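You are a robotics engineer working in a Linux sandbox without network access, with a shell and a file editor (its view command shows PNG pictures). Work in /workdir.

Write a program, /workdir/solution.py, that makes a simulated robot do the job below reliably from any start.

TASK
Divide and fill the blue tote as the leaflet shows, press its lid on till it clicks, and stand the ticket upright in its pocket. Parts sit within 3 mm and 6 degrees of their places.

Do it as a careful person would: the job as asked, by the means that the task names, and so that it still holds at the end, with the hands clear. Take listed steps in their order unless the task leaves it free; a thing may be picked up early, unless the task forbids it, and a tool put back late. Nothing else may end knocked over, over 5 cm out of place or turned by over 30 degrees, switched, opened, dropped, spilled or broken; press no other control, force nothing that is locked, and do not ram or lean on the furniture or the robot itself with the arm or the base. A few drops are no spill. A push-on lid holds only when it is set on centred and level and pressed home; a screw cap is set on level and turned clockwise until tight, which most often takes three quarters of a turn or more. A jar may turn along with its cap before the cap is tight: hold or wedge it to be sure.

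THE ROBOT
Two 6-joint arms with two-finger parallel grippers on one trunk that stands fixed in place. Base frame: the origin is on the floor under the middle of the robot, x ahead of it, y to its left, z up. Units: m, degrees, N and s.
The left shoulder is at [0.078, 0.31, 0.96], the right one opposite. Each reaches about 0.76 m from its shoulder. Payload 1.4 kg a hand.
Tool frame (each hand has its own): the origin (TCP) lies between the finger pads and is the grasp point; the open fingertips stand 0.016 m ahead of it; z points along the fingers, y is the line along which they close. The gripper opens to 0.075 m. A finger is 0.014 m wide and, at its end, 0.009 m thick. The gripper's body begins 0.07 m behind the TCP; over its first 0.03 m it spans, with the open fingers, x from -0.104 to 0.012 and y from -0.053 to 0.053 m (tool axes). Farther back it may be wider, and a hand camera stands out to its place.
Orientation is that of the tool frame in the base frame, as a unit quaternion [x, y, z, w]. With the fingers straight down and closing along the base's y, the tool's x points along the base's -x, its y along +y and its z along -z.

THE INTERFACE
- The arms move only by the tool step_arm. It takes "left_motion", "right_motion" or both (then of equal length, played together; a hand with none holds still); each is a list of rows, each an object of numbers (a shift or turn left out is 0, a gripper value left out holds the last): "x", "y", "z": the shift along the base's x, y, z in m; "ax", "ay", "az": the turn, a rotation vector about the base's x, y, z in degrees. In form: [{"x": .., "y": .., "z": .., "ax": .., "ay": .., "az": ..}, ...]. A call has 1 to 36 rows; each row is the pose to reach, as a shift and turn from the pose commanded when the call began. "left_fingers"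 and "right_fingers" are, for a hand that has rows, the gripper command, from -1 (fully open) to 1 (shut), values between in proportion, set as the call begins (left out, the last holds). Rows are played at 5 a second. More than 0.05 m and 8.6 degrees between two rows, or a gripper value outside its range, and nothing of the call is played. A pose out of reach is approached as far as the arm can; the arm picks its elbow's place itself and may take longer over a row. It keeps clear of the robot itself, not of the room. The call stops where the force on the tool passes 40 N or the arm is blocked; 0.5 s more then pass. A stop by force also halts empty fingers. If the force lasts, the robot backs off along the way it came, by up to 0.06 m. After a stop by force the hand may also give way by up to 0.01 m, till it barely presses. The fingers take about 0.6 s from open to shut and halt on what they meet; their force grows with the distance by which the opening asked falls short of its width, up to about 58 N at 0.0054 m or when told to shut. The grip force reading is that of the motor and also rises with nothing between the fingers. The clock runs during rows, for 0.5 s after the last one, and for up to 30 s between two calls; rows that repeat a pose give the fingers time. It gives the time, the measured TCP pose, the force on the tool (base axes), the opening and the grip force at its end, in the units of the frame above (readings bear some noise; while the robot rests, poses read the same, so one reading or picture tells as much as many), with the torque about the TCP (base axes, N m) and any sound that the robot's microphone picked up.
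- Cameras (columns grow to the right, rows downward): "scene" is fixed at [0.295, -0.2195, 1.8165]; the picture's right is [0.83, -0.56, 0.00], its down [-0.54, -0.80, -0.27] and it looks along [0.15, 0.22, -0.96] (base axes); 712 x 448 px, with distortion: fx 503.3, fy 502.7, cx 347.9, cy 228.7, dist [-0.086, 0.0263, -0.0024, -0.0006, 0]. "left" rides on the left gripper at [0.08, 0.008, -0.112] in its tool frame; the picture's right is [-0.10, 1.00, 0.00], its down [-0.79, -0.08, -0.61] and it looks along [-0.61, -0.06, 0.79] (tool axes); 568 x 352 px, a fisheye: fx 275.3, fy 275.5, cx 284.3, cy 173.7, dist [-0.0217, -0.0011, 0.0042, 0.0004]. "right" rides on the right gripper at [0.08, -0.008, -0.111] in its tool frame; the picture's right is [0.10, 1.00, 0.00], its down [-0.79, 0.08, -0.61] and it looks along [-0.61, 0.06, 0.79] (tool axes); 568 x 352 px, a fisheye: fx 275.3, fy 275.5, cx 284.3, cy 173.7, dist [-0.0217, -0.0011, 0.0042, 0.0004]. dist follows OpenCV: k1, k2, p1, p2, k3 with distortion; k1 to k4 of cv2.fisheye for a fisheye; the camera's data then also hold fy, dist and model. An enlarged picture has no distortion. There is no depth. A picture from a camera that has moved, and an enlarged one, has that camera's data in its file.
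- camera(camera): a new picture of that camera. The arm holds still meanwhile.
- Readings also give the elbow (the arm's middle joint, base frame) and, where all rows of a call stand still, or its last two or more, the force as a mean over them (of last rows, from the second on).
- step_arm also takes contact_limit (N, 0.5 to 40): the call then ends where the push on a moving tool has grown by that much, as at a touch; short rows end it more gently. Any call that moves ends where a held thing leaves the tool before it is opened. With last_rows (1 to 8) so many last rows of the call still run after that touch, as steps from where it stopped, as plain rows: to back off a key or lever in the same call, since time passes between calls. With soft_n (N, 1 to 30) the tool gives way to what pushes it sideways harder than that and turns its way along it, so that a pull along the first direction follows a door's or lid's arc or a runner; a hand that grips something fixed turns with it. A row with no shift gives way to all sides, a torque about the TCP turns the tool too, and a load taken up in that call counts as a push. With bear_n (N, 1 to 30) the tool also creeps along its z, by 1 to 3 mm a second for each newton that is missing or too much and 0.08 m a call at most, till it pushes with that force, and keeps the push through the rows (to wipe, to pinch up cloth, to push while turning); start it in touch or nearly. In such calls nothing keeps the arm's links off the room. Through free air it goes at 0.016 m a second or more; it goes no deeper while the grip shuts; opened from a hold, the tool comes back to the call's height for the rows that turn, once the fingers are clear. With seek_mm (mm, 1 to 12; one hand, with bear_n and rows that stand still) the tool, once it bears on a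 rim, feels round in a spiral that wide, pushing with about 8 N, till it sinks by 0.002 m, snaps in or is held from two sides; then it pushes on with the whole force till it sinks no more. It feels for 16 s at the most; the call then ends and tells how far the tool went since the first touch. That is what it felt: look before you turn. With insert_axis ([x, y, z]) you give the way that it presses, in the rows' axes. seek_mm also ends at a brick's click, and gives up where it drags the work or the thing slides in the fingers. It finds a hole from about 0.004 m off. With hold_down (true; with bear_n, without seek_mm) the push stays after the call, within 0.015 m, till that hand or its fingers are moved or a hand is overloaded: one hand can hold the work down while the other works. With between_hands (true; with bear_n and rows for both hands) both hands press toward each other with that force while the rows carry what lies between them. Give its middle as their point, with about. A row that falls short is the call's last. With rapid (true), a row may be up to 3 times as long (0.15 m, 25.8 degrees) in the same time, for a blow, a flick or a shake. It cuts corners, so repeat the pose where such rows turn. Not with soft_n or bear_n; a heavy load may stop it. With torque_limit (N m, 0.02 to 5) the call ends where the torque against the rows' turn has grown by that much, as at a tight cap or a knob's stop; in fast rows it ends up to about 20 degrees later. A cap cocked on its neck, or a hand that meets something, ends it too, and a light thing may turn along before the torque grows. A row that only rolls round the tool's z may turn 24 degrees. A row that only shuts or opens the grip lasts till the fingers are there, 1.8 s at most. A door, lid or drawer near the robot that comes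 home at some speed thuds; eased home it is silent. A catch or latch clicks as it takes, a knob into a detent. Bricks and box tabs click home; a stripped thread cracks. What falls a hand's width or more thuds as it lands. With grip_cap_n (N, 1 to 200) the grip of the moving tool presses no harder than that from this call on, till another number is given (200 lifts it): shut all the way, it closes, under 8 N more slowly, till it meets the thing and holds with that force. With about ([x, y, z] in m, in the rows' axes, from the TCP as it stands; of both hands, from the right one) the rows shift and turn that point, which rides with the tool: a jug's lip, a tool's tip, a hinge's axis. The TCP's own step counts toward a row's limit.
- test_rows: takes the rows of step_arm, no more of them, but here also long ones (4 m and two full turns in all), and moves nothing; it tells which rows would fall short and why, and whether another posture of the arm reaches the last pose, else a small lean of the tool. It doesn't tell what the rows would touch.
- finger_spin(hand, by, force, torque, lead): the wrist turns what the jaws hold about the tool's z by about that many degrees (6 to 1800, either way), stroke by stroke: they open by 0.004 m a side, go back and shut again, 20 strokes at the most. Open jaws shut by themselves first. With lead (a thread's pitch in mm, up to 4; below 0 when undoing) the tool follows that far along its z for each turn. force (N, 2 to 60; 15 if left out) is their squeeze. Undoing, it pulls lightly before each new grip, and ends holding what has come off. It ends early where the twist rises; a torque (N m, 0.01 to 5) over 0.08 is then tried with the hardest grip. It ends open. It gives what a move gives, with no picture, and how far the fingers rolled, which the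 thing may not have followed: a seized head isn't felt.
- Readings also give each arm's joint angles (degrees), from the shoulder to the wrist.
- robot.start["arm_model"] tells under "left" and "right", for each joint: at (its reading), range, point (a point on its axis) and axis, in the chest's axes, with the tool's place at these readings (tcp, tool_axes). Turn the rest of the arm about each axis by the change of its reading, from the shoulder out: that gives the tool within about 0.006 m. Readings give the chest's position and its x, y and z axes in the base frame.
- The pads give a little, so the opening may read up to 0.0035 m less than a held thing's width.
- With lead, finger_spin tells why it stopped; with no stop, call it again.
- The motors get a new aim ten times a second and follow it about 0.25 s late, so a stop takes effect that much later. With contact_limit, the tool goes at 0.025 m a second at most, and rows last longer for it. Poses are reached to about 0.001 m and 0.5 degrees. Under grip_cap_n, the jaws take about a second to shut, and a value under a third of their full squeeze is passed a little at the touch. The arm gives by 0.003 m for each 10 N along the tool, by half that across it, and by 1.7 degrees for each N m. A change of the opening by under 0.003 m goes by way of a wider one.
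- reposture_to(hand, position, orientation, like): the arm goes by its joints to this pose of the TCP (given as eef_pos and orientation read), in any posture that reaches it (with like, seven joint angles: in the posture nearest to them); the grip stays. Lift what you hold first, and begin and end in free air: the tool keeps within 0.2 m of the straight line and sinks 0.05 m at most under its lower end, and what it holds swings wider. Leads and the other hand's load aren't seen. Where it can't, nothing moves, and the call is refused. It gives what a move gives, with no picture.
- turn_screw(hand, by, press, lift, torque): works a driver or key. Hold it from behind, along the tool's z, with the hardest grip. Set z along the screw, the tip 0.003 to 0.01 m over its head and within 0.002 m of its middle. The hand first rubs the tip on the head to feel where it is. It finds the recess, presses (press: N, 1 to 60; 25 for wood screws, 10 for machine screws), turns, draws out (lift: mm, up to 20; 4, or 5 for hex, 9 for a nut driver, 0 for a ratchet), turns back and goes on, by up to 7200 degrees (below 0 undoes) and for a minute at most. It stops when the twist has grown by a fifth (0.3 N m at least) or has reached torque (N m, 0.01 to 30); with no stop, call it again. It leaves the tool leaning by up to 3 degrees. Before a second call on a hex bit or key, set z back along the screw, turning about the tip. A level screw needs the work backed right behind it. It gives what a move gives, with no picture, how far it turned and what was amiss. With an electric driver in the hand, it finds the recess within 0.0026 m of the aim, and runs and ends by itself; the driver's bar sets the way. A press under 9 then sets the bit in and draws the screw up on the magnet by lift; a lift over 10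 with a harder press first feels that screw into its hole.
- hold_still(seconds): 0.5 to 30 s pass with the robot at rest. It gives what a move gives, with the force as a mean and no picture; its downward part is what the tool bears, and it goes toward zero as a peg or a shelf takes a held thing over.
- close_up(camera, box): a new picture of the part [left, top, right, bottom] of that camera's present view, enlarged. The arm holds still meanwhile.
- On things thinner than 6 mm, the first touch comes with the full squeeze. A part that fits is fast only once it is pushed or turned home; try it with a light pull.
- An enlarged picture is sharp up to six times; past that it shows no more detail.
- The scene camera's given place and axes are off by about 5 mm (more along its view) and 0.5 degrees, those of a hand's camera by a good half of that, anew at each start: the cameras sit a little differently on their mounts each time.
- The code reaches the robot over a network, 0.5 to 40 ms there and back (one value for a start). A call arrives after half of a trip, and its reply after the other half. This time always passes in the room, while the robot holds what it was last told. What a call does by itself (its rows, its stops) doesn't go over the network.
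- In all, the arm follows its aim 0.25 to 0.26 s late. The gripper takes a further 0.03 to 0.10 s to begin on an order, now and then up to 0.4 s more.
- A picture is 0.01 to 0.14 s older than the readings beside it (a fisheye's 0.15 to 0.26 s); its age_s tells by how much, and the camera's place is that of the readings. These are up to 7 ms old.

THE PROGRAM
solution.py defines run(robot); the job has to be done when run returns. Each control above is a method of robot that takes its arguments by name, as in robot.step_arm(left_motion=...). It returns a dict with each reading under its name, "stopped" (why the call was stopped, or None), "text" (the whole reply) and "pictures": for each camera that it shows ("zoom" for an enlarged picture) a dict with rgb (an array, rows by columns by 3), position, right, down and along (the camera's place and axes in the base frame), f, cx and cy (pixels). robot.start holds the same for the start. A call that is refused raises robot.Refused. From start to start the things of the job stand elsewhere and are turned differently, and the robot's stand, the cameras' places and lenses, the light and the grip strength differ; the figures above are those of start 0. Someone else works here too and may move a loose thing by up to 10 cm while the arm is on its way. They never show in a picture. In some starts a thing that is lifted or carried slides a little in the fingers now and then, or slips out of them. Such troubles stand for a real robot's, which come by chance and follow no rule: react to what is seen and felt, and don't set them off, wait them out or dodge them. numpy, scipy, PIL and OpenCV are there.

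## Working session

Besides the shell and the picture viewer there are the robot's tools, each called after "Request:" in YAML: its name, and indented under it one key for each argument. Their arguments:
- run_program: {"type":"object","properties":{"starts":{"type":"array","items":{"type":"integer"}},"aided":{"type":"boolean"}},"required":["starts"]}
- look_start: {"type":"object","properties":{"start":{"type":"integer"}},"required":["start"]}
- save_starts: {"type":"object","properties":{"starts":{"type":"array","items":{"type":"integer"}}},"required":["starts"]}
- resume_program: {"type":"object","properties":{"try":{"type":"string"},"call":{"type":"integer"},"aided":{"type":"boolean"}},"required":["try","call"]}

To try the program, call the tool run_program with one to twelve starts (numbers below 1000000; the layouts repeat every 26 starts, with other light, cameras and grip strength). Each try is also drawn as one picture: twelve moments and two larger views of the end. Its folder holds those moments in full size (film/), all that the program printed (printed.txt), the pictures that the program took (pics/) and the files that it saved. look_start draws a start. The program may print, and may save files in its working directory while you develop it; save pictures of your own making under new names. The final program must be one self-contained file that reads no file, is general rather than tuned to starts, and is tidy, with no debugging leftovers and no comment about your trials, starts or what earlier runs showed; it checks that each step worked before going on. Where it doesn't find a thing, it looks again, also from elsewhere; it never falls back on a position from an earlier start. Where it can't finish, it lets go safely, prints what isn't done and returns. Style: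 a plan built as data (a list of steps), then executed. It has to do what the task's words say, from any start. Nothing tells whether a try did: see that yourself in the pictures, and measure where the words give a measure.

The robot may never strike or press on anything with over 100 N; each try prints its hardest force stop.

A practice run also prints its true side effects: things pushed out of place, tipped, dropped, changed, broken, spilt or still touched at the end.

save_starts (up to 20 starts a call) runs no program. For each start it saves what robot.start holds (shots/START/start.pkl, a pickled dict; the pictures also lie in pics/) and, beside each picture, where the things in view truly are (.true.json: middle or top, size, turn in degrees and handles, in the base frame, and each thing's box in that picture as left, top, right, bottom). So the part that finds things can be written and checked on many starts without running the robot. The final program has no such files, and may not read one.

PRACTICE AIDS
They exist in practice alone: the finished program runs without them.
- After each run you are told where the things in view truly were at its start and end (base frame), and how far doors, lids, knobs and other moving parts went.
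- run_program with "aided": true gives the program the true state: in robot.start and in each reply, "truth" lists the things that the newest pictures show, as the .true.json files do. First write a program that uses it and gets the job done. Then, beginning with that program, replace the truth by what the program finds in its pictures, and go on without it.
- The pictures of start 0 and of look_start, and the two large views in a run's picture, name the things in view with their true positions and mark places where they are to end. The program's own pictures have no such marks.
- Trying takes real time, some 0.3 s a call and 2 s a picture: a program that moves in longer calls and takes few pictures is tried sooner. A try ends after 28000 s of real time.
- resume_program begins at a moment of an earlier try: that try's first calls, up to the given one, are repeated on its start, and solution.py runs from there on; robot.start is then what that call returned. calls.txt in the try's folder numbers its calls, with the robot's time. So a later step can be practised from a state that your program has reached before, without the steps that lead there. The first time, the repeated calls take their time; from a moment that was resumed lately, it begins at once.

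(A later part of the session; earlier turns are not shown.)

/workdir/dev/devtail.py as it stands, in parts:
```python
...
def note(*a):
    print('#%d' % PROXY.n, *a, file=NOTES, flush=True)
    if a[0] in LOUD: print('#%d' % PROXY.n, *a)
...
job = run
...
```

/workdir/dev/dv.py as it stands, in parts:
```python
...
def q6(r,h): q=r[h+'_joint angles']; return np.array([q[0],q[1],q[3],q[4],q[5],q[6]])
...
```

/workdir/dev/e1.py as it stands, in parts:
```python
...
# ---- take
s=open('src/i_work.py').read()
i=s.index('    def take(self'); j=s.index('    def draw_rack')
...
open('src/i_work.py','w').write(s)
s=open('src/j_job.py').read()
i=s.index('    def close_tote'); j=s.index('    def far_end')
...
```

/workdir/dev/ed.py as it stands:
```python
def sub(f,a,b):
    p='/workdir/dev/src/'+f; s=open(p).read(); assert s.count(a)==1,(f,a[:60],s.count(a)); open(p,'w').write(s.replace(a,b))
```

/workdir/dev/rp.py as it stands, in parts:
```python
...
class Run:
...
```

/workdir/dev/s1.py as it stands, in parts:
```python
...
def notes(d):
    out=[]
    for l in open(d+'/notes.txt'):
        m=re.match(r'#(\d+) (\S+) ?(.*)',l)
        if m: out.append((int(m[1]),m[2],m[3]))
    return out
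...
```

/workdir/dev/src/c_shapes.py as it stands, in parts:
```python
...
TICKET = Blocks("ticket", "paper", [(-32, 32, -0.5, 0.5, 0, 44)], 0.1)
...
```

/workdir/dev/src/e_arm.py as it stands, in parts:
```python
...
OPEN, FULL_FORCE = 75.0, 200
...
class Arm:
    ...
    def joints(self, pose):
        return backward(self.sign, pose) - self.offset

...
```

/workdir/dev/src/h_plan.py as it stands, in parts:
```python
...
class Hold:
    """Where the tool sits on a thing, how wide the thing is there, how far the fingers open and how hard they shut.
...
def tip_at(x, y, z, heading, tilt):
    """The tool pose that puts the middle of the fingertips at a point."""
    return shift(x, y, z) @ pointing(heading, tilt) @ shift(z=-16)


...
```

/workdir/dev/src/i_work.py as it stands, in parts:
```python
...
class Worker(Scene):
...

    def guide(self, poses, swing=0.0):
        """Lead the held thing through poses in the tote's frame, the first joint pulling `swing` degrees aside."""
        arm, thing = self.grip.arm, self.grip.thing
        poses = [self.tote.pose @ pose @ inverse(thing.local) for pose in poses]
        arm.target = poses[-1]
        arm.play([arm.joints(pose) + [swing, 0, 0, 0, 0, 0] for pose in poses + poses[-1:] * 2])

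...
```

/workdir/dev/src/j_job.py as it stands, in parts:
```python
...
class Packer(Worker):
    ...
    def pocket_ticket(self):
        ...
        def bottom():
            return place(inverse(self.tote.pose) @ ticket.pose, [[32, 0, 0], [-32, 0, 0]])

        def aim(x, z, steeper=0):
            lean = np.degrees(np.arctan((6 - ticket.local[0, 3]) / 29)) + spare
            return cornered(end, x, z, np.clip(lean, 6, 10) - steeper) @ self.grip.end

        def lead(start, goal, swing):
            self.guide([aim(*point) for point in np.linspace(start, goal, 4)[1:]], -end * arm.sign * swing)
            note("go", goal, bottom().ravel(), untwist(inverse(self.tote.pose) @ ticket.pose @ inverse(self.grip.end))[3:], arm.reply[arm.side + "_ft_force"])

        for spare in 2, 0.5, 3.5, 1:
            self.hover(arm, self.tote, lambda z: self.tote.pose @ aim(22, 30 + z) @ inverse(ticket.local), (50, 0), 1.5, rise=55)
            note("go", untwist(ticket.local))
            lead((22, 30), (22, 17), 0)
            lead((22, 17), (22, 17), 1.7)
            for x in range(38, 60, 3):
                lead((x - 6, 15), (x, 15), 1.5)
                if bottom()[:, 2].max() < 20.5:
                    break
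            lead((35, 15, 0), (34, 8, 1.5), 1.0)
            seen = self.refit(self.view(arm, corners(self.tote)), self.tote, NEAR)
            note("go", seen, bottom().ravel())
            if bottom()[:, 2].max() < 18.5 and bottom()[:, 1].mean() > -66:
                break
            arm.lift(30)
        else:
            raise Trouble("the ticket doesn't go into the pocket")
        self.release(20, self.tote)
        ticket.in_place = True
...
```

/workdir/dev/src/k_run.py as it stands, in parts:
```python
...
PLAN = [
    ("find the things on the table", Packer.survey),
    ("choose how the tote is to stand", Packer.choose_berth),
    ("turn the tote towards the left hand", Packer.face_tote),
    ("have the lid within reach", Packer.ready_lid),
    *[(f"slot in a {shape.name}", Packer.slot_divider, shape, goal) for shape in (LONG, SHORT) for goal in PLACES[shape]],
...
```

```bash
cd /workdir/dev; grep -n "TAKE ticket" ../runs/044_start215/notes.txt | head; awk '/TAKE ticket/{f=1} f' ../runs/044_start215/notes.txt | grep -v " miss " | head -70 | cut -c1-200
```

```text
357:#419 TAKE ticket left 0 3.8
#419 TAKE ticket left 0 3.8
#421 hover rack [-3.9  0.2  1.4 -0.2  6.9  0.1]
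#423 hover rack [ 1.2 -0.6 -2.2  0.3  0.5 -0. ]
#424 down [ 1.2 -0.5  0.9  0.3  0.3 -0. ] -1.3
#427 hover rack [ 1.8  0.   0.2  0.1  0.4 -0.1]
#429 hover rack [-0.9 -0.1 -0.1  0.  -0.3  0. ]
#430 down [-1.4 -0.2 -0.   0.1 -0.4  0. ] 2.1
#433 hover rack [-0.1 -0.4 -0.1  0.2 -0.1 -0.1]
#435 hover rack [ 0.2 -0.9  0.5  0.1  0.1  0. ]
#436 down [ 0.6  0.5  0.7  0.1  0.3 -0.2] -1.0
#437 width 62.7
#441 hover tote [ 1.5 -0.7  0.2 -0.7 -0.1 -0.2]
#443 hover tote [ 1.9 -0.2  0.4 -0.4  0.  -0.1]
#445 hover tote [ 1.3  0.   0.8 -0.2 -0.2 -0.2]
#445 go [   1.9    0.2   43.1 -127.1  127.1   -0.3]
#446 go (22, 17) [-22.8 -66.7  18.1  41.  -66.   23. ] [10.2 -4.3  1. ] [0.9, 1.4, 4.2]
#447 go (22, 17) [-22.9 -63.1  18.3  41.  -63.6  23. ] [ 9.2 -4.2 -0.1] [3.1, 2.3, 5.4]
#448 go (38, 15) [-24.2 -62.4  15.8  39.4 -63.   23.1] [ 9.3 -6.6 -0.1] [-2.9, 4.2, 4.9]
#449 go (41, 15) [-24.2 -62.4  15.4  39.3 -63.   23.1] [ 9.3 -6.9 -0. ] [-3.0, 3.9, 3.5]
#450 go (44, 15) [-24.6 -62.2  14.6  38.8 -62.9  22.8] [ 9.2 -7.4 -0. ] [-5.9, 5.6, 4.6]
#451 go (47, 15) [-25.3 -61.6  14.3  38.1 -62.4  23.1] [ 9.3 -7.9 -0.1] [-2.3, 3.9, 4.7]
#452 go (50, 15) [-27.5 -62.1  13.7  35.9 -62.8  22.8] [ 9.2 -8.1  0. ] [-3.8, 4.1, 4.0]
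#453 go (53, 15) [-28.1 -62.2  13.5  35.2 -62.9  22.9] [ 9.2 -8.4  0.1] [-3.8, 4.0, 2.9]
#454 go (56, 15) [-27.4 -62.1  12.7  35.7 -62.8  22.9] [ 9.2 -9.2  0.1] [-5.3, 4.9, 3.0]
#455 go (59, 15) [-27.4 -62.1  12.   35.7 -62.8  22.9] [ 9.3 -9.8  0.2] [-4.8, 5.0, 2.6]
#456 go (34, 8, 1.5) [-27.8 -61.9  15.   35.8 -62.2  22. ] [ 8.8 -6.3  0.2] [3.8, 1.4, 8.6]
#457 go True [-26.3 -62.5  15.5  37.3 -62.8  22.5]
#460 hover tote [-0.1 -1.1  0.7  0.1 -0.2  0.1]
#462 hover tote [-0.2 -0.3  0.2  0.1 -0.1  0. ]
#462 go [   1.9    0.3   43.  -127.1  127.1   -0.4]
#463 go (22, 17) [-21.5 -66.3  18.4  42.3 -65.6  23.4] [ 8.5 -4.4  1. ] [0.4, 0.2, 4.4]
#464 go (22, 17) [-21.7 -62.4  18.   42.1 -62.5  22.9] [ 8.4 -4.4  0.3] [0.4, 3.8, 4.6]
#465 go (38, 15) [-22.2 -62.3  15.3  41.3 -62.6  23.2] [ 8.3 -7.1  0.3] [-2.3, 4.9, 4.6]
#466 go (41, 15) [-22.7 -62.4  14.9  40.7 -62.6  23.3] [ 8.3 -7.5  0.3] [-2.4, 3.7, 4.6]
#467 go (44, 15) [-23.3 -62.4  14.5  40.1 -62.7  23.3] [ 8.3 -7.9  0.3] [-3.7, 3.9, 3.5]
#468 go (47, 15) [-24.4 -62.2  14.   39.  -62.6  23.2] [ 8.2 -8.3  0.3] [-2.8, 4.3, 3.4]
#469 go (50, 15) [-27.3 -62.1  13.4  36.  -62.6  22.7] [ 8.1 -8.3  0.1] [-3.8, 3.6, 3.4]
#470 go (53, 15) [-28.4 -62.5  12.9  34.8 -63.   22.6] [ 8.  -8.8  0.2] [-2.8, 4.3, 3.3]
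#471 go (56, 15) [-28.8 -62.   12.2  34.4 -62.5  22.5] [ 8.1 -9.3  0.2] [-4.2, 4.5, 2.9]
#472 go (59, 15) [-30.6 -62.1  12.3  32.5 -62.8  22.8] [ 7.8 -9.4  0.1] [-4.1, 4.9, 3.2]
#473 go (34, 8, 1.5) [-30.1 -62.6  15.4  33.6 -62.8  21.3] [ 7.5 -5.3  0.2] [4.4, 1.3, 10.0]
#474 go True [-29.6 -62.4  16.5  34.1 -62.7  22.3]
#477 hover tote [ 0.7  0.7 -1.6  0.3 -0.   0. ]
#479 hover tote [-0.2 -0.1  0.2 -0.2  0.2  0.1]
#479 go [   1.8    0.3   42.9 -127.   127.    -0.5]
#480 go (22, 17) [-23.6 -66.7  18.4  40.2 -66.   23.3] [10.3 -4.4  1. ] [0.5, 1.0, 4.7]
#481 go (22, 17) [-22.6 -61.8  18.   41.2 -62.5  22.9] [ 9.3 -4.5 -0.3] [3.3, 2.2, 3.7]
#482 go (38, 15) [-23.3 -61.8  15.1  40.3 -62.5  22.7] [ 9.5 -6.9 -0.1] [-2.7, 4.0, 3.8]
#483 go (41, 15) [-24.3 -61.9  15.4  39.2 -62.6  23.3] [ 9.5 -7.1 -0. ] [-2.7, 4.3, 4.4]
#484 go (44, 15) [-24.9 -61.9  14.7  38.6 -62.6  23.1] [ 9.2 -7.6 -0. ] [-2.9, 4.7, 3.2]
#485 go (47, 15) [-26.  -61.9  14.4  37.4 -62.7  23.1] [ 9.2 -7.8 -0. ] [-2.9, 4.8, 4.0]
#486 go (50, 15) [-27.5 -62.4  13.7  35.8 -63.1  22.8] [ 9.2 -8.2  0. ] [-3.7, 4.4, 3.7]
#487 go (53, 15) [-27.6 -62.4  13.2  35.7 -63.1  22.9] [ 9.2 -8.7  0.1] [-5.6, 5.0, 3.0]
#488 go (56, 15) [-27.4 -61.8  12.6  35.7 -62.6  22.9] [ 9.2 -9.3 -0. ] [-4.9, 5.7, 4.0]
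#489 go (59, 15) [-27.4 -62.1  12.   35.7 -63.   22.9] [ 9.2 -9.8  0. ] [-4.8, 4.0, 4.2]
#490 go (34, 8, 1.5) [-27.3 -62.3  15.4  36.4 -62.6  22. ] [ 8.9 -5.9  0.2] [0.9, 2.9, 8.9]
#491 go True [-26.3 -62.6  16.3  37.4 -62.8  22.7]
#494 hover tote [-1.6 -0.  -0.7  0.1  0.2  0.1]
#496 hover tote [ 1.4  0.7 -0.1 -0.3  0.2  0.1]
#498 hover tote [-0.1 -0.4 -0.8 -0.2  0.1 -0.2]
#498 go [   1.8    0.3   42.9 -127.   127.    -0.6]
#499 go (22, 17) [-22.7 -66.5  18.9  41.1 -65.8  23.6] [ 9.2 -4.2  1. ] [0.0, 0.9, 3.9]
#500 go (22, 17) [-22.6 -61.1  18.6  41.2 -61.5  23.1] [ 8.9 -4.1 -0. ] [2.4, 2.6, 4.0]
#501 go (38, 15) [-23.6 -61.7  16.   40.  -62.1  23.1] [ 8.8 -6.3  0.1] [-2.6, 4.0, 4.1]
#502 go (41, 15) [-24.2 -61.7  15.6  39.3 -62.1  23.1] [ 8.8 -6.7  0.2] [-3.2, 4.4, 3.2]
#503 go (44, 15) [-25.  -61.8  15.3  38.5 -62.2  23.3] [ 8.8 -7.2  0.2] [-2.7, 5.0, 4.2]
#504 go (47, 15) [-25.5 -61.9  14.7  37.9 -62.4  23.3] [ 8.7 -7.8  0.1] [-2.5, 4.7, 3.7]
#505 go (50, 15) [-27.6 -61.4  14.3  35.8 -62.   23.1] [ 8.7 -8.   0. ] [-3.7, 4.2, 4.1]
#506 go (53, 15) [-27.4 -61.4  13.4  35.8 -62.   23. ] [ 8.7 -8.7  0.1] [-4.8, 4.1, 3.6]
#507 go (56, 15) [-27.4 -61.7  12.9  35.8 -62.4  23. ] [ 8.6 -9.2  0.1] [-4.8, 4.7, 2.4]
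```

```bash
cd /workdir/dev; python3 t72.py 04 2>&1 | cut -c1-220; cat t71.py
```

```text
040_20 x5.2 OK lean 6.1 true 6 y -65.4 z 18,15 x 27 n4
040_21 x4.1 OK lean 6.0 true 6 y -63.7 z 17,15 x 29 n3
040_22 x5.4 OK lean 6.1 true 5 y -61.2 z 18,16 x 27 n3
040_24 x4.9 OK lean 6.4 true 6 y -60.8 z 17,15 x 23 n5
040_25 x2.5 OK lean 8.9 true 9 y -64.0 z 19,16 x 27 n6
040_9 x5.2 OK lean 6.2 true 6 y -63.8 z 18,16 x 28 n6
041_200 x5.4 OK lean 6.1 true 6 y -61.3 z 18,16 x 25 n6
041_201 x5.7 -- lean 6.0 true 5 y -61.2 z 18,13 x 27 n1 | OK lean 5.9 true 4 y -63.2 z 17,15 x 28 n6
041_202 x5.8 OK lean 6.3 true 5 y -63.8 z 18,14 x 24 n5
041_203 x5.3 OK lean 6.0 true 5 y -62.8 z 18,16 x 28 n3
041_205 x3.6 OK lean 7.2 true 8 y -62.9 z 19,17 x 30 n6
041_9 x4.2 OK lean 6.4 true 5 y -62.9 z 18,16 x 28 n6
042_207 x3.9 OK lean 6.5 true 7 y -63.0 z 19,16 x 26 n6
042_208 x3.8 OK lean 6.4 true 9 y -62.5 z 20,17 x 27 n6
042_209 x4.6 OK lean 6.1 true 7 y -64.2 z 19,16 x 27 n6
042_210 x4.7 OK lean 6.3 true 8 y -63.4 z 18,15 x 28 n6
042_211 x4.1 OK lean 5.7 true 8 y -60.1 z 18,16 x 29 n3
042_212 x3.6 OK lean 7.1 true 7 y -63.5 z 19,16 x 28 n6
043_204 x2.1 OK lean 9.7 true 10 y -59.1 z 18,16 x 30 n6
043_206 x1.7 -- lean 10.4 true 11 y -61.2 z 18,15 x 28 n6 | -- lean 12.1 true 14 y -60.5 z 18,16 x 28 n6 | -- lean 8.8 true 10 y -60.1 z 19,16 x 27 n6
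043_213 x4.8 OK lean 6.6 true 6 y -60.7 z 19,14 x 29 n3
043_214 x5.7 OK lean 6.4 true 5 y -61.5 z 18,15 x 26 n5
043_215 x1.1 -- lean 10.5 true 10 y -62.0 z 18,15 x 24 n6 | -- lean 12.2 true 13 y -62.0 z 17,14 x 25 n6 | -- lean 8.8 true 8 y -64.3 z 18,15 x 25 n6
043_216 x4.2 OK lean 5.9 true 5 y -62.7 z 19,17 x 26 n6
043_217 x3.0 OK lean 8.1 true 8 y -60.4 z 18,15 x 24 n4
043_219 x4.3 OK lean 5.9 true 6 y -63.4 z 18,16 x 28 n4
043_220 x5.1 OK lean 6.1 true 6 y -63.6 z 18,14 x 25 n5
044_215 x0.6 -- lean 10.2 true 10 y -63.1 z 18,16 x 24 n8 | -- lean 8.5 true 8 y -62.4 z 18,15 x 22 n8 | -- lean 10.3 true 10 y -61.8 z 18,15 x 23 n8
044_218 x4.2 OK lean 6.3 true 5 y -62.3 z 18,14 x 27 n4
044_221 x4.7 OK lean 6.3 true 7 y -62.8 z 19,16 x 23 n8
044_222 x4.7 -- lean 6.4 true 6 y -61.5 z 18,14 x 26 n3 | OK lean 5.9 true 6 y -61.6 z 19,15 x 27 n4
044_223 x2.3 OK lean 9.2 true 10 y -62.7 z 18,16 x 31 n8
044_224 x3.8 OK lean 6.6 true 6 y -61.9 z 19,16 x 26 n8
044_225 x5.0 OK lean 6.1 true 6 y -61.1 z 17,14 x 27 n4
044_226 x4.0 OK lean 6.1 true 6 y -63.6 z 19,16 x 28 n4
from rp import *
ims=[]
for run,ns in (('043_start215',(472,482,512)),('043_start206',(421,446,523))):
    r=Run(run)
    for n in ns:
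        ims.append(r.pic(n,2)); f=r.at(n)[-1]; tr=f['view']['truth']
        T=tpose([x for x in tr if x['name']=='blue tote'][0]); k=[x for x in tr if x['name']==NM['ticket']][0]
        print(run,n,place(inverse(T),np.array(k['centre'])*1e3),k['yaw']-bearing(T[:,0]),k['tilt'],[(x['name'],round(x['score'],2),x['points']) for x in r.at(n)],q6(r.calls[n-1],'left'))
mont(ims,3,560)
```

```bash
cd /workdir/dev; cat t73.py; python3 t73.py 2>&1 | cut -c1-160; ls x*.py -t | head -3; cat x17.py
```

```text
from rp import *
import sys
for p in sorted(glob.glob('/workdir/runs/04[123]*/notes.txt')):
    run=p.split('/')[-2]; R=Run(run); out=[]
    for n in sorted({f['n'] for f in R.fits}):
        F=R.at(n); K=[f for f in F if f['name']=='ticket' and f['last']]; T=[f for f in F if f['name']=='closed tote']
        if not K or not T or tuple(K[0]['spread'])[0]!=1 or K[0]['spread'][1]!=2: continue
        tr=K[0]['view']['truth']; hand=forward(1,K[0]['view']['q']+K[0]['offset'])
        Tt=tpose([x for x in tr if x['name']=='blue tote'][0]); k=[x for x in tr if x['name']==NM['ticket']]
        if not k: continue
        c=place(inverse(hand)@T[-1]['pose']@inverse(Tt),np.array(k[0]['centre'])*1e3)
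        g=place(inverse(hand)@K[0]['guess'],[0,0,22]); m=place(inverse(hand)@K[0]['pose'],[0,0,22])
        out.append('guess %.1f %.1f fit %.1f %.1f (%.2f %d) true %.1f %.1f'%(g[0],g[2],m[0],m[2],K[0]['score'],K[0]['points'],c[0],c[2]))
    if out: print(run.replace('start',''),' | '.join(out[:2]))
041_200 guess 4.5 22.8 fit 5.1 22.4 (1.00 76) true 3.7 22.3 | guess 5.1 22.4 fit 5.3 22.5 (0.96 25) true 4.1 22.4
041_201 guess 2.5 22.8 fit 5.0 22.0 (0.99 76) true 4.7 20.3 | guess 5.0 22.0 fit 3.9 21.5 (0.92 26) true 4.5 20.5
041_202 guess 4.0 20.9 fit 5.5 20.2 (1.00 75) true 5.8 20.0 | guess 5.5 20.2 fit 4.4 19.6 (1.00 24) true 4.6 19.6
041_203 guess 4.1 22.2 fit 5.0 21.8 (1.00 77) true 5.1 21.6 | guess 5.0 21.8 fit 3.9 21.2 (1.00 24) true 5.0 21.3
041_205 guess 2.9 22.8 fit 3.4 21.9 (1.00 75) true 1.9 22.7 | guess 3.4 21.9 fit 3.6 22.0 (1.00 24) true 2.1 21.9
041_9 guess 3.0 21.5 fit 3.2 19.9 (1.00 73) true 2.4 20.3 | guess 3.3 19.9 fit 3.1 19.9 (1.00 24) true 2.1 20.1
042_207 guess 2.8 19.5 fit 3.8 18.9 (1.00 73) true 2.4 19.5 | guess 3.8 18.9 fit 3.9 19.0 (1.00 24) true 1.8 19.5
042_208 guess 2.5 23.6 fit 3.6 22.8 (1.00 76) true 2.1 23.2 | guess 3.6 22.8 fit 3.8 22.9 (0.74 24) true 2.2 23.8
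042_209 guess 3.1 21.6 fit 4.4 20.1 (1.00 74) true 1.7 21.0 | guess 4.4 20.1 fit 4.6 20.2 (1.00 24) true 2.7 20.9
042_210 guess 3.3 21.2 fit 4.8 20.2 (1.00 74) true 3.1 20.5 | guess 4.8 20.2 fit 5.0 20.3 (1.00 24) true 4.2 19.9
042_211 guess 3.0 22.0 fit 3.7 21.5 (1.00 74) true 3.3 22.5 | guess 3.7 21.5 fit 3.8 21.3 (1.00 75) true 3.5 20.6
042_212 guess 1.5 23.0 fit 3.2 21.8 (0.99 74) true 1.9 22.9 | guess 3.2 21.8 fit 3.3 21.9 (1.00 25) true 1.7 22.7
043_204 guess -0.2 18.8 fit 1.5 18.0 (1.00 68) true -0.4 16.8 | guess 1.5 18.0 fit 1.6 17.9 (1.00 36) true -0.6 16.7
043_206 guess 0.3 19.1 fit 1.5 18.5 (1.00 69) true 0.1 18.0 | guess 1.5 18.5 fit 0.5 17.9 (0.96 24) true 0.3 18.4
043_213 guess 2.5 23.5 fit 4.5 22.8 (0.99 77) true 3.0 22.9 | guess 4.5 22.8 fit 4.7 22.9 (0.99 24) true 3.2 22.6
043_214 guess 4.1 22.9 fit 5.4 21.6 (1.00 77) true 6.0 21.0 | guess 5.4 21.6 fit 5.5 21.7 (1.00 24) true 4.7 20.8
043_215 guess 1.3 21.6 fit 1.7 20.7 (1.00 72) true 1.2 20.3 | guess 1.7 20.7 fit 1.8 20.8 (0.96 26) true 0.8 20.6
043_216 guess 3.0 22.2 fit 3.1 20.9 (1.00 73) true 2.7 21.5 | guess 3.1 20.9 fit 3.0 20.8 (1.00 25) true 2.9 21.3
043_217 guess 1.7 21.8 fit 2.8 21.0 (1.00 74) true 3.5 20.8 | guess 2.8 21.0 fit 1.8 20.5 (0.92 26) true 2.3 21.0
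043_219 guess 2.9 21.6 fit 4.0 20.8 (1.00 75) true 4.0 20.3 | guess 4.0 20.8 fit 4.2 20.9 (1.00 24) true 2.8 20.3
043_220 guess 3.9 22.7 fit 4.9 21.5 (1.00 75) true 5.3 20.5 | guess 4.9 21.5 fit 3.8 21.0 (1.00 24) true 4.7 20.6
xa.py
x17.py
x16.py
LOUD=('FOUND','RELAY','DROP','FEW','DRAW')
def main(robot):
    del PLAN[8:]
    job(robot)
```

```bash
cd /workdir/dev; cp -r src src_v11; cat > e2.py <<'EOF'
from ed import sub
sub('i_work.py','''    def guide(self, poses, swing=0.0):
        """Lead the held thing through poses in the tote's frame, the first joint pulling `swing` degrees aside."""''','''    def guide(self, poses, swing=0.0, pitch=0.0):
        """Lead the held thing through poses in the tote's frame, shoulder and wrist pulling by `swing` and `pitch`."""''')
sub('i_work.py','[swing, 0, 0, 0, 0, 0]','[swing, 0, 0, pitch, 0, 0]')
sub('j_job.py','np.clip(lean, 6, 10)','np.clip(lean, 6, 14)')
sub('j_job.py','''        def lead(start, goal, swing):
            self.guide([aim(*point) for point in np.linspace(start, goal, 4)[1:]], -end * arm.sign * swing)
''','''        def lead(start, goal, swing, pitch=0.0):
            self.guide([aim(*point) for point in np.linspace(start, goal, 4)[1:]], -end * arm.sign * swing, pitch)
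''')
sub('j_job.py','for spare in 2, 0.5, 3.5, 1:','for spare in 3, 5, 1.5, 4:')
sub('j_job.py','''            for x in range(38, 60, 3):
                lead((x - 6, 15), (x, 15), 1.5)
                if bottom()[:, 2].max() < 20.5:
                    break
            lead((35, 15, 0), (34, 8, 1.5), 1.0)
''','''            pitch = -1.0
            for x in range(30, 46, 2):
                lead((x - 3, 15), (x, 15), 1.5, pitch)
                if bottom()[:, 2].max() < 20.5:
                    break
                pitch = np.clip(pitch + 0.8 * (arm.joints(arm.target) - arm.q)[1:4].sum(), -7, 0)
                note("pitch", round(pitch, 1))
            lead((35, 15, 0), (34, 8, 1.5), 1.0)
''')
EOF
python3 e2.py; cat > xb.py <<'EOF'
LOUD=('FOUND','RELAY','DROP','FEW')
_holds = holds
def holds(shape, toppled=False):
    if shape is TICKET: return [Hold(tip_at(0, 0.5, 29, 90, 0), 64, OPEN, slack=0.9)]
    return _holds(shape, toppled)
def main(robot):
    global TRIES
    PLAN[4:-3] = []
    TRIES = 2
    job(robot)
EOF
sh build.sh xb.py; python3 - <<'EOF'
from rp import *
R=Run('044_start215')
for n in (445,446,447,448,449,452,455): print(n, q6(R.calls[n],'left'))
EOF
```

```text
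1777 solution.pyTraceback (most recent call last):
  File "<stdin>", line 3, in <module>
KeyError: 445
```

```bash
cd /workdir/dev; python3 - <<'EOF'
from rp import *
R=Run('044_start215')
for n in (444,446,447,448,449,452,455): print(n, q6(R.calls[n],'left'), q6(R.calls[n],'left')[1:4].sum())
R=Run('044_start221')
import re
L=[l for l in open(R.dir+'/notes.txt') if l.split()[1:2]==['go']]
for l in L[1:]:
    n=int(l.split()[0][1:])
    if n in R.calls: print(l.strip()[:90], q6(R.calls[n],'left'))
EOF
```

```text
444 [ 21.7  27.  112.3  43.4  77.8  82.4] 182.70000000000002
446 [ 21.7  28.6 113.3  40.9  77.8  82.7] 182.8
447 [ 22.8  28.4 113.2  40.9  78.7  82.8] 182.5
448 [ 23.   31.  109.6  44.3  78.8  82.8] 184.89999999999998
449 [ 23.   31.3 109.2  44.7  78.8  82.8] 185.2
452 [ 23.2  33.1 106.6  46.7  79.   83. ] 186.39999999999998
455 [ 23.2  34.8 104.3  49.   79.   83. ] 188.1
#456 go (22, 17) [-22.  -65.7  18.8  41.8 -64.8  23.7] [ 6.3 -4.4  1.1] [-0.1, -0.6, 2.4] [ 32.2  34.8 100.5  46.9  83.1  83.5]
#457 go (22, 17) [-22.1 -62.8  19.3  41.7 -62.9  24.1] [ 5.4 -4.4  0.1] [2.3, 1.7, 4.7] [ 33.1  34.6 100.4  47.   84.   83.5]
#458 go (38, 15) [-23.  -61.7  15.6  40.5 -62.   23.2] [ 5.4 -6.8  0.1] [-1.1, 4.6, 3.2] [33.4 37.4 96.5 50.5 84.2 83.6]
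#459 go (41, 15) [-24.4 -61.6  15.9  39.1 -61.9  23.7] [ 5.4 -7.   0.1] [-1.4, 4.6, 3.4] [33.5 37.8 95.7 51.1 84.3 83.7]
#460 go (44, 15) [-26.2 -61.9  15.1  37.3 -62.1  23.2] [ 5.4 -7.3  0.2] [-2.1, 5.3, 1.5] [33.5 38.5 94.7 51.7 84.3 83.8]
#461 go (47, 15) [-27.1 -61.3  14.8  36.4 -61.6  23.3] [ 5.4 -7.6  0.1] [-2.4, 5.3, 3.2] [33.6 39.  93.9 52.3 84.3 83.8]
#462 go (50, 15) [-28.7 -61.9  13.8  34.7 -62.1  22.7] [ 5.4 -7.9  0.2] [-1.6, 5.0, 3.7] [33.6 39.7 92.9 52.9 84.4 83.9]
#463 go (53, 15) [-33.3 -61.5  12.8  30.1 -61.8  21.4] [ 5.2 -7.8  0.1] [-3.3, 5.4, 1.3] [33.8 40.5 91.7 53.1 84.5 84. ]
#464 go (56, 15) [-33.5 -61.6  12.2  29.8 -61.9  21.4] [ 5.3 -8.3  0.1] [-5.1, 6.1, 2.1] [33.8 41.1 90.8 53.9 84.5 84. ]
#465 go (59, 15) [-32.8 -61.2  11.8  30.4 -61.6  21.8] [ 5.3 -9.1  0.1] [-4.1, 5.4, 1.3] [33.9 41.8 89.7 55.1 84.6 84. ]
#466 go (34, 8, 1.5) [-32.8 -61.7   8.3  31.  -61.8  13.9] [ 4.7 -5.   0.1] [4.4, -0.6, 2. [33.9 38.2 96.8 47.5 84.7 84.3]
```

Request:
run_program:
  starts: [215,206,227,228]

```text
start 215: the program ran to its end; ended at 563 s after 266 calls; force stops 0; side effects: none; picture: runs/045_start215/film.png
truly, at the start (base frame, m): blue tote middle [0.307, 0.045, 0.765], turned -60.0 degrees; long divider middle [0.345, 0.284, 0.765], turned -86.0 degrees; short divider middle [0.421, 0.289, 0.765], turned -86.0 degrees; long divider middle [0.383, 0.286, 0.765], turned -86.0 degrees; short divider middle [0.459, 0.292, 0.765], turned -86.0 degrees; blacked spacer tube middle [0.391, -0.267, 0.77], turned 19.0 degrees; blacked spacer tube middle [0.507, -0.068, 0.77], turned 140.0 degrees; blacked spacer tube middle [0.563, -0.317, 0.77], turned -46.0 degrees; grooved chrome ferrule middle [0.271, -0.134, 0.77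], turned -123.0 degrees; grooved chrome ferrule middle [0.227, -0.282, 0.77], turned 7.0 degrees; grooved chrome ferrule middle [0.383, -0.206, 0.77], turned 88.0 degrees; anodised grip sleeve middle [0.257, -0.216, 0.77], turned -142.0 degrees; anodised grip sleeve middle [0.501, -0.191, 0.77], turned 13.0 degrees; anodised grip sleeve middle [0.544, -0.253, 0.77], turned 89.0 degrees; batch ticket middle [0.307, 0.281, 0.768], turned -86.0 degrees; tote lid middle [0.507, 0.108, 0.767], turned -98.0 degrees
truly, at the end (base frame, m): blue tote middle [0.315, 0.045, 0.765], turned 147.0 degrees; long divider middle [0.346, 0.284, 0.765], turned -86.0 degrees; short divider middle [0.421, 0.289, 0.765], turned -86.0 degrees; long divider middle [0.383, 0.286, 0.765], turned -86.0 degrees; short divider middle [0.459, 0.292, 0.765], turned -86.0 degrees; blacked spacer tube middle [0.391, -0.267, 0.77], turned 19.0 degrees; blacked spacer tube middle [0.507, -0.068, 0.77], turned 140.0 degrees; blacked spacer tube middle [0.563, -0.317, 0.77], turned -46.0 degrees; grooved chrome ferrule middle [0.271, -0.134, 0.77], turned -123.0 degrees; grooved chrome ferrule middle [0.227, -0.282, 0.77], turned 7.0 degrees; grooved chrome ferrule middle [0.383, -0.206, 0.77], turned 88.0 degrees; anodised grip sleeve middle [0.257, -0.216, 0.77], turned -142.0 degrees; anodised grip sleeve middle [0.501, -0.191, 0.77], turned 13.0 degrees; anodised grip sleeve middle [0.544, -0.253, 0.77], turned 89.0 degrees; batch ticket middle [0.328, 0.282, 0.772], turned -86.0 degrees; tote lid middle [0.312, 0.041, 0.809], turned 147.0 degrees
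#32 FEW ['tote', 'lid', 'rack', 'short divider', 'short divider', 'long divider', 'long divider', 'ticket', 'red sleeve', 'red sleeve', 'red sleeve', 'black tube', 'black tube', 'black tube', 'chrome ferrule', 'chrome ferrule']
Trouble while trying to stand the ticket in its pocket: the ticket doesn't go into the pocket
Trouble while trying to stand the ticket in its pocket: the ticket doesn't go into the pocket
Not done: stand the ticket in its pocket; see that the ticket stands upright
calls 266 time 562.5

start 206: the program ran to its end; ended at 520 s after 262 calls; force stops 1, the hardest at 45 N; side effects: none; picture: runs/045_start206/film.png
truly, at the start (base frame, m): blue tote middle [0.391, 0.194, 0.765], turned 19.0 degrees; long divider middle [0.459, 0.407, 0.765], turned -74.0 degrees; short divider middle [0.532, 0.427, 0.765], turned -74.0 degrees; long divider middle [0.495, 0.417, 0.765], turned -74.0 degrees; short divider middle [0.568, 0.438, 0.765], turned -74.0 degrees; blacked spacer tube middle [0.446, -0.127, 0.77], turned 136.0 degrees; blacked spacer tube middle [0.403, -0.028, 0.77], turned 156.0 degrees; blacked spacer tube middle [0.309, 0.036, 0.77], turned 146.0 degrees; grooved chrome ferrule middle [0.456, 0.039, 0.77], turned -96.0 degrees; grooved chrome ferrule middle [0.325, -0.152, 0.77], turned 12.0 degrees; grooved chrome ferrule middle [0.46, -0.206, 0.77], turned 78.0 degrees; anodised grip sleeve middle [0.561, -0.059, 0.77], turned -9.0 degrees; anodised grip sleeve middle [0.521, 0.058, 0.77], turned -41.0 degrees; anodised grip sleeve middle [0.377, 0.043, 0.77], turned -150.0 degrees; batch ticket middle [0.422, 0.396, 0.768], turned -74.0 degrees; tote lid middle [0.56, 0.196, 0.767], turned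 -87.0 degrees
truly, at the end (base frame, m): blue tote middle [0.417, 0.299, 0.765], turned 52.0 degrees; long divider middle [0.423, 0.458, 0.765], turned -102.0 degrees; short divider middle [0.491, 0.415, 0.765], turned -102.0 degrees; long divider middle [0.456, 0.431, 0.765], turned -102.0 degrees; short divider middle [0.528, 0.409, 0.765], turned -102.0 degrees; blacked spacer tube middle [0.446, -0.127, 0.77], turned 136.0 degrees; blacked spacer tube middle [0.403, -0.028, 0.77], turned 156.0 degrees; blacked spacer tube middle [0.309, 0.036, 0.77], turned 146.0 degrees; grooved chrome ferrule middle [0.456, 0.039, 0.77], turned -96.0 degrees; grooved chrome ferrule middle [0.325, -0.152, 0.77], turned 12.0 degrees; grooved chrome ferrule middle [0.46, -0.206, 0.77], turned 78.0 degrees; anodised grip sleeve middle [0.561, -0.059, 0.77], turned -9.0 degrees; anodised grip sleeve middle [0.521, 0.058, 0.77], turned -41.0 degrees; anodised grip sleeve middle [0.377, 0.043, 0.77], turned -150.0 degrees; batch ticket middle [0.467, 0.434, 0.778], turned -12.0 degrees; tote lid middle [0.413, 0.304, 0.808], turned -128.0 degrees
#40 FOUND tote [395.5 170.3 743.3] [ -7.  -30.4   0.7] 0 [(0.99, 543)]
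Trouble while trying to turn the tote towards the left hand: the tote wasn't where it had been
Trouble while trying to stand the ticket in its pocket: the ticket doesn't go into the pocket
Trouble while trying to stand the ticket in its pocket: the ticket doesn't go into the pocket
Not done: stand the ticket in its pocket; see that the ticket stands upright
calls 262 time 520.3

start 227: the program ran to its end; ended at 316 s after 134 calls; force stops 0; side effects: none; picture: runs/045_start227/film.png
truly, at the start (base frame, m): blue tote middle [0.376, -0.028, 0.765], turned 121.0 degrees; long divider middle [0.452, 0.29, 0.765], turned -109.0 degrees; short divider middle [0.524, 0.265, 0.765], turned -109.0 degrees; long divider middle [0.488, 0.277, 0.765], turned -109.0 degrees; short divider middle [0.56, 0.253, 0.765], turned -109.0 degrees; blacked spacer tube middle [0.629, -0.331, 0.77], turned 39.0 degrees; blacked spacer tube middle [0.521, -0.312, 0.77], turned 146.0 degrees; blacked spacer tube middle [0.535, -0.129, 0.77], turned 51.0 degrees; grooved chrome ferrule middle [0.617, -0.19, 0.77], turned -3.0 degrees; grooved chrome ferrule middle [0.42, -0.159, 0.77], turned -64.0 degrees; grooved chrome ferrule middle [0.493, -0.25, 0.77], turned 66.0 degrees; anodised grip sleeve middle [0.397, -0.282, 0.77], turned -129.0 degrees; anodised grip sleeve middle [0.326, -0.225, 0.77], turned 18.0 degrees; anodised grip sleeve middle [0.439, -0.379, 0.77], turned -8.0 degrees; batch ticket middle [0.416, 0.302, 0.768], turned -109.0 degrees; tote lid middle [0.546, 0.079, 0.767], turned -93.0 degrees
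truly, at the end (base frame, m): blue tote middle [0.369, -0.031, 0.765], turned 133.0 degrees; long divider middle [0.451, 0.29, 0.765], turned -109.0 degrees; short divider middle [0.523, 0.265, 0.765], turned -109.0 degrees; long divider middle [0.487, 0.278, 0.765], turned -109.0 degrees; short divider middle [0.559, 0.253, 0.765], turned -109.0 degrees; blacked spacer tube middle [0.629, -0.331, 0.77], turned 39.0 degrees; blacked spacer tube middle [0.521, -0.312, 0.77], turned 146.0 degrees; blacked spacer tube middle [0.535, -0.129, 0.77], turned 51.0 degrees; grooved chrome ferrule middle [0.617, -0.19, 0.77], turned -3.0 degrees; grooved chrome ferrule middle [0.42, -0.159, 0.77], turned -64.0 degrees; grooved chrome ferrule middle [0.493, -0.25, 0.77], turned 66.0 degrees; anodised grip sleeve middle [0.397, -0.282, 0.77], turned -129.0 degrees; anodised grip sleeve middle [0.326, -0.225, 0.77], turned 18.0 degrees; anodised grip sleeve middle [0.439, -0.379, 0.77], turned -8.0 degrees; batch ticket middle [0.412, 0.008, 0.769], turned -48.0 degrees; tote lid middle [0.365, -0.034, 0.809], turned -48.0 degrees
The tote is filled and shut, and the ticket stands in its pocket.
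calls 134 time 316.0

start 228: the program ran to its end; ended at 376 s after 169 calls; force stops 0; side effects: none; picture: runs/045_start228/film.png
truly, at the start (base frame, m): blue tote middle [0.36, 0.124, 0.765], turned 116.0 degrees; long divider middle [0.364, 0.388, 0.765], turned -88.0 degrees; short divider middle [0.44, 0.39, 0.765], turned -88.0 degrees; long divider middle [0.402, 0.389, 0.765], turned -88.0 degrees; short divider middle [0.478, 0.391, 0.765], turned -88.0 degrees; blacked spacer tube middle [0.393, 0.287, 0.77], turned -158.0 degrees; blacked spacer tube middle [0.319, -0.06, 0.77], turned 22.0 degrees; blacked spacer tube middle [0.45, -0.232, 0.77], turned -118.0 degrees; grooved chrome ferrule middle [0.496, -0.045, 0.77], turned 107.0 degrees; grooved chrome ferrule middle [0.492, 0.011, 0.77], turned 12.0 degrees; grooved chrome ferrule middle [0.431, -0.141, 0.77], turned 78.0 degrees; anodised grip sleeve middle [0.377, -0.231, 0.77], turned 106.0 degrees; anodised grip sleeve middle [0.297, -0.205, 0.77], turned 92.0 degrees; anodised grip sleeve middle [0.415, -0.061, 0.77], turned 25.0 degrees; batch ticket middle [0.326, 0.387, 0.768], turned -88.0 degrees; tote lid middle [0.545, 0.142, 0.767], turned -91.0 degrees
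truly, at the end (base frame, m): blue tote middle [0.407, 0.112, 0.765], turned 139.0 degrees; long divider middle [0.364, 0.388, 0.765], turned -88.0 degrees; short divider middle [0.44, 0.39, 0.765], turned -88.0 degrees; long divider middle [0.402, 0.389, 0.765], turned -88.0 degrees; short divider middle [0.478, 0.391, 0.765], turned -88.0 degrees; blacked spacer tube middle [0.393, 0.287, 0.77], turned -158.0 degrees; blacked spacer tube middle [0.319, -0.06, 0.77], turned 22.0 degrees; blacked spacer tube middle [0.45, -0.232, 0.77], turned -118.0 degrees; grooved chrome ferrule middle [0.496, -0.045, 0.77], turned 107.0 degrees; grooved chrome ferrule middle [0.492, 0.011, 0.77], turned 12.0 degrees; grooved chrome ferrule middle [0.431, -0.141, 0.77], turned 78.0 degrees; anodised grip sleeve middle [0.377, -0.231, 0.77], turned 106.0 degrees; anodised grip sleeve middle [0.297, -0.205, 0.77], turned 92.0 degrees; anodised grip sleeve middle [0.415, -0.061, 0.77], turned 25.0 degrees; batch ticket middle [0.326, 0.386, 0.768], turned -88.0 degrees; tote lid middle [0.404, 0.107, 0.809], turned -41.0 degrees
#113 FOUND tote [394.7 109.  744.7] [46.8 -4.6 -1.2] 1 [(0.82, 364)]
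Trouble while trying to stand the ticket in its pocket: the tote wasn't where it had been
Trouble while trying to stand the ticket in its pocket: the ticket doesn't go into the pocket
Not done: stand the ticket in its pocket; see that the ticket stands upright
calls 169 time 375.9
```

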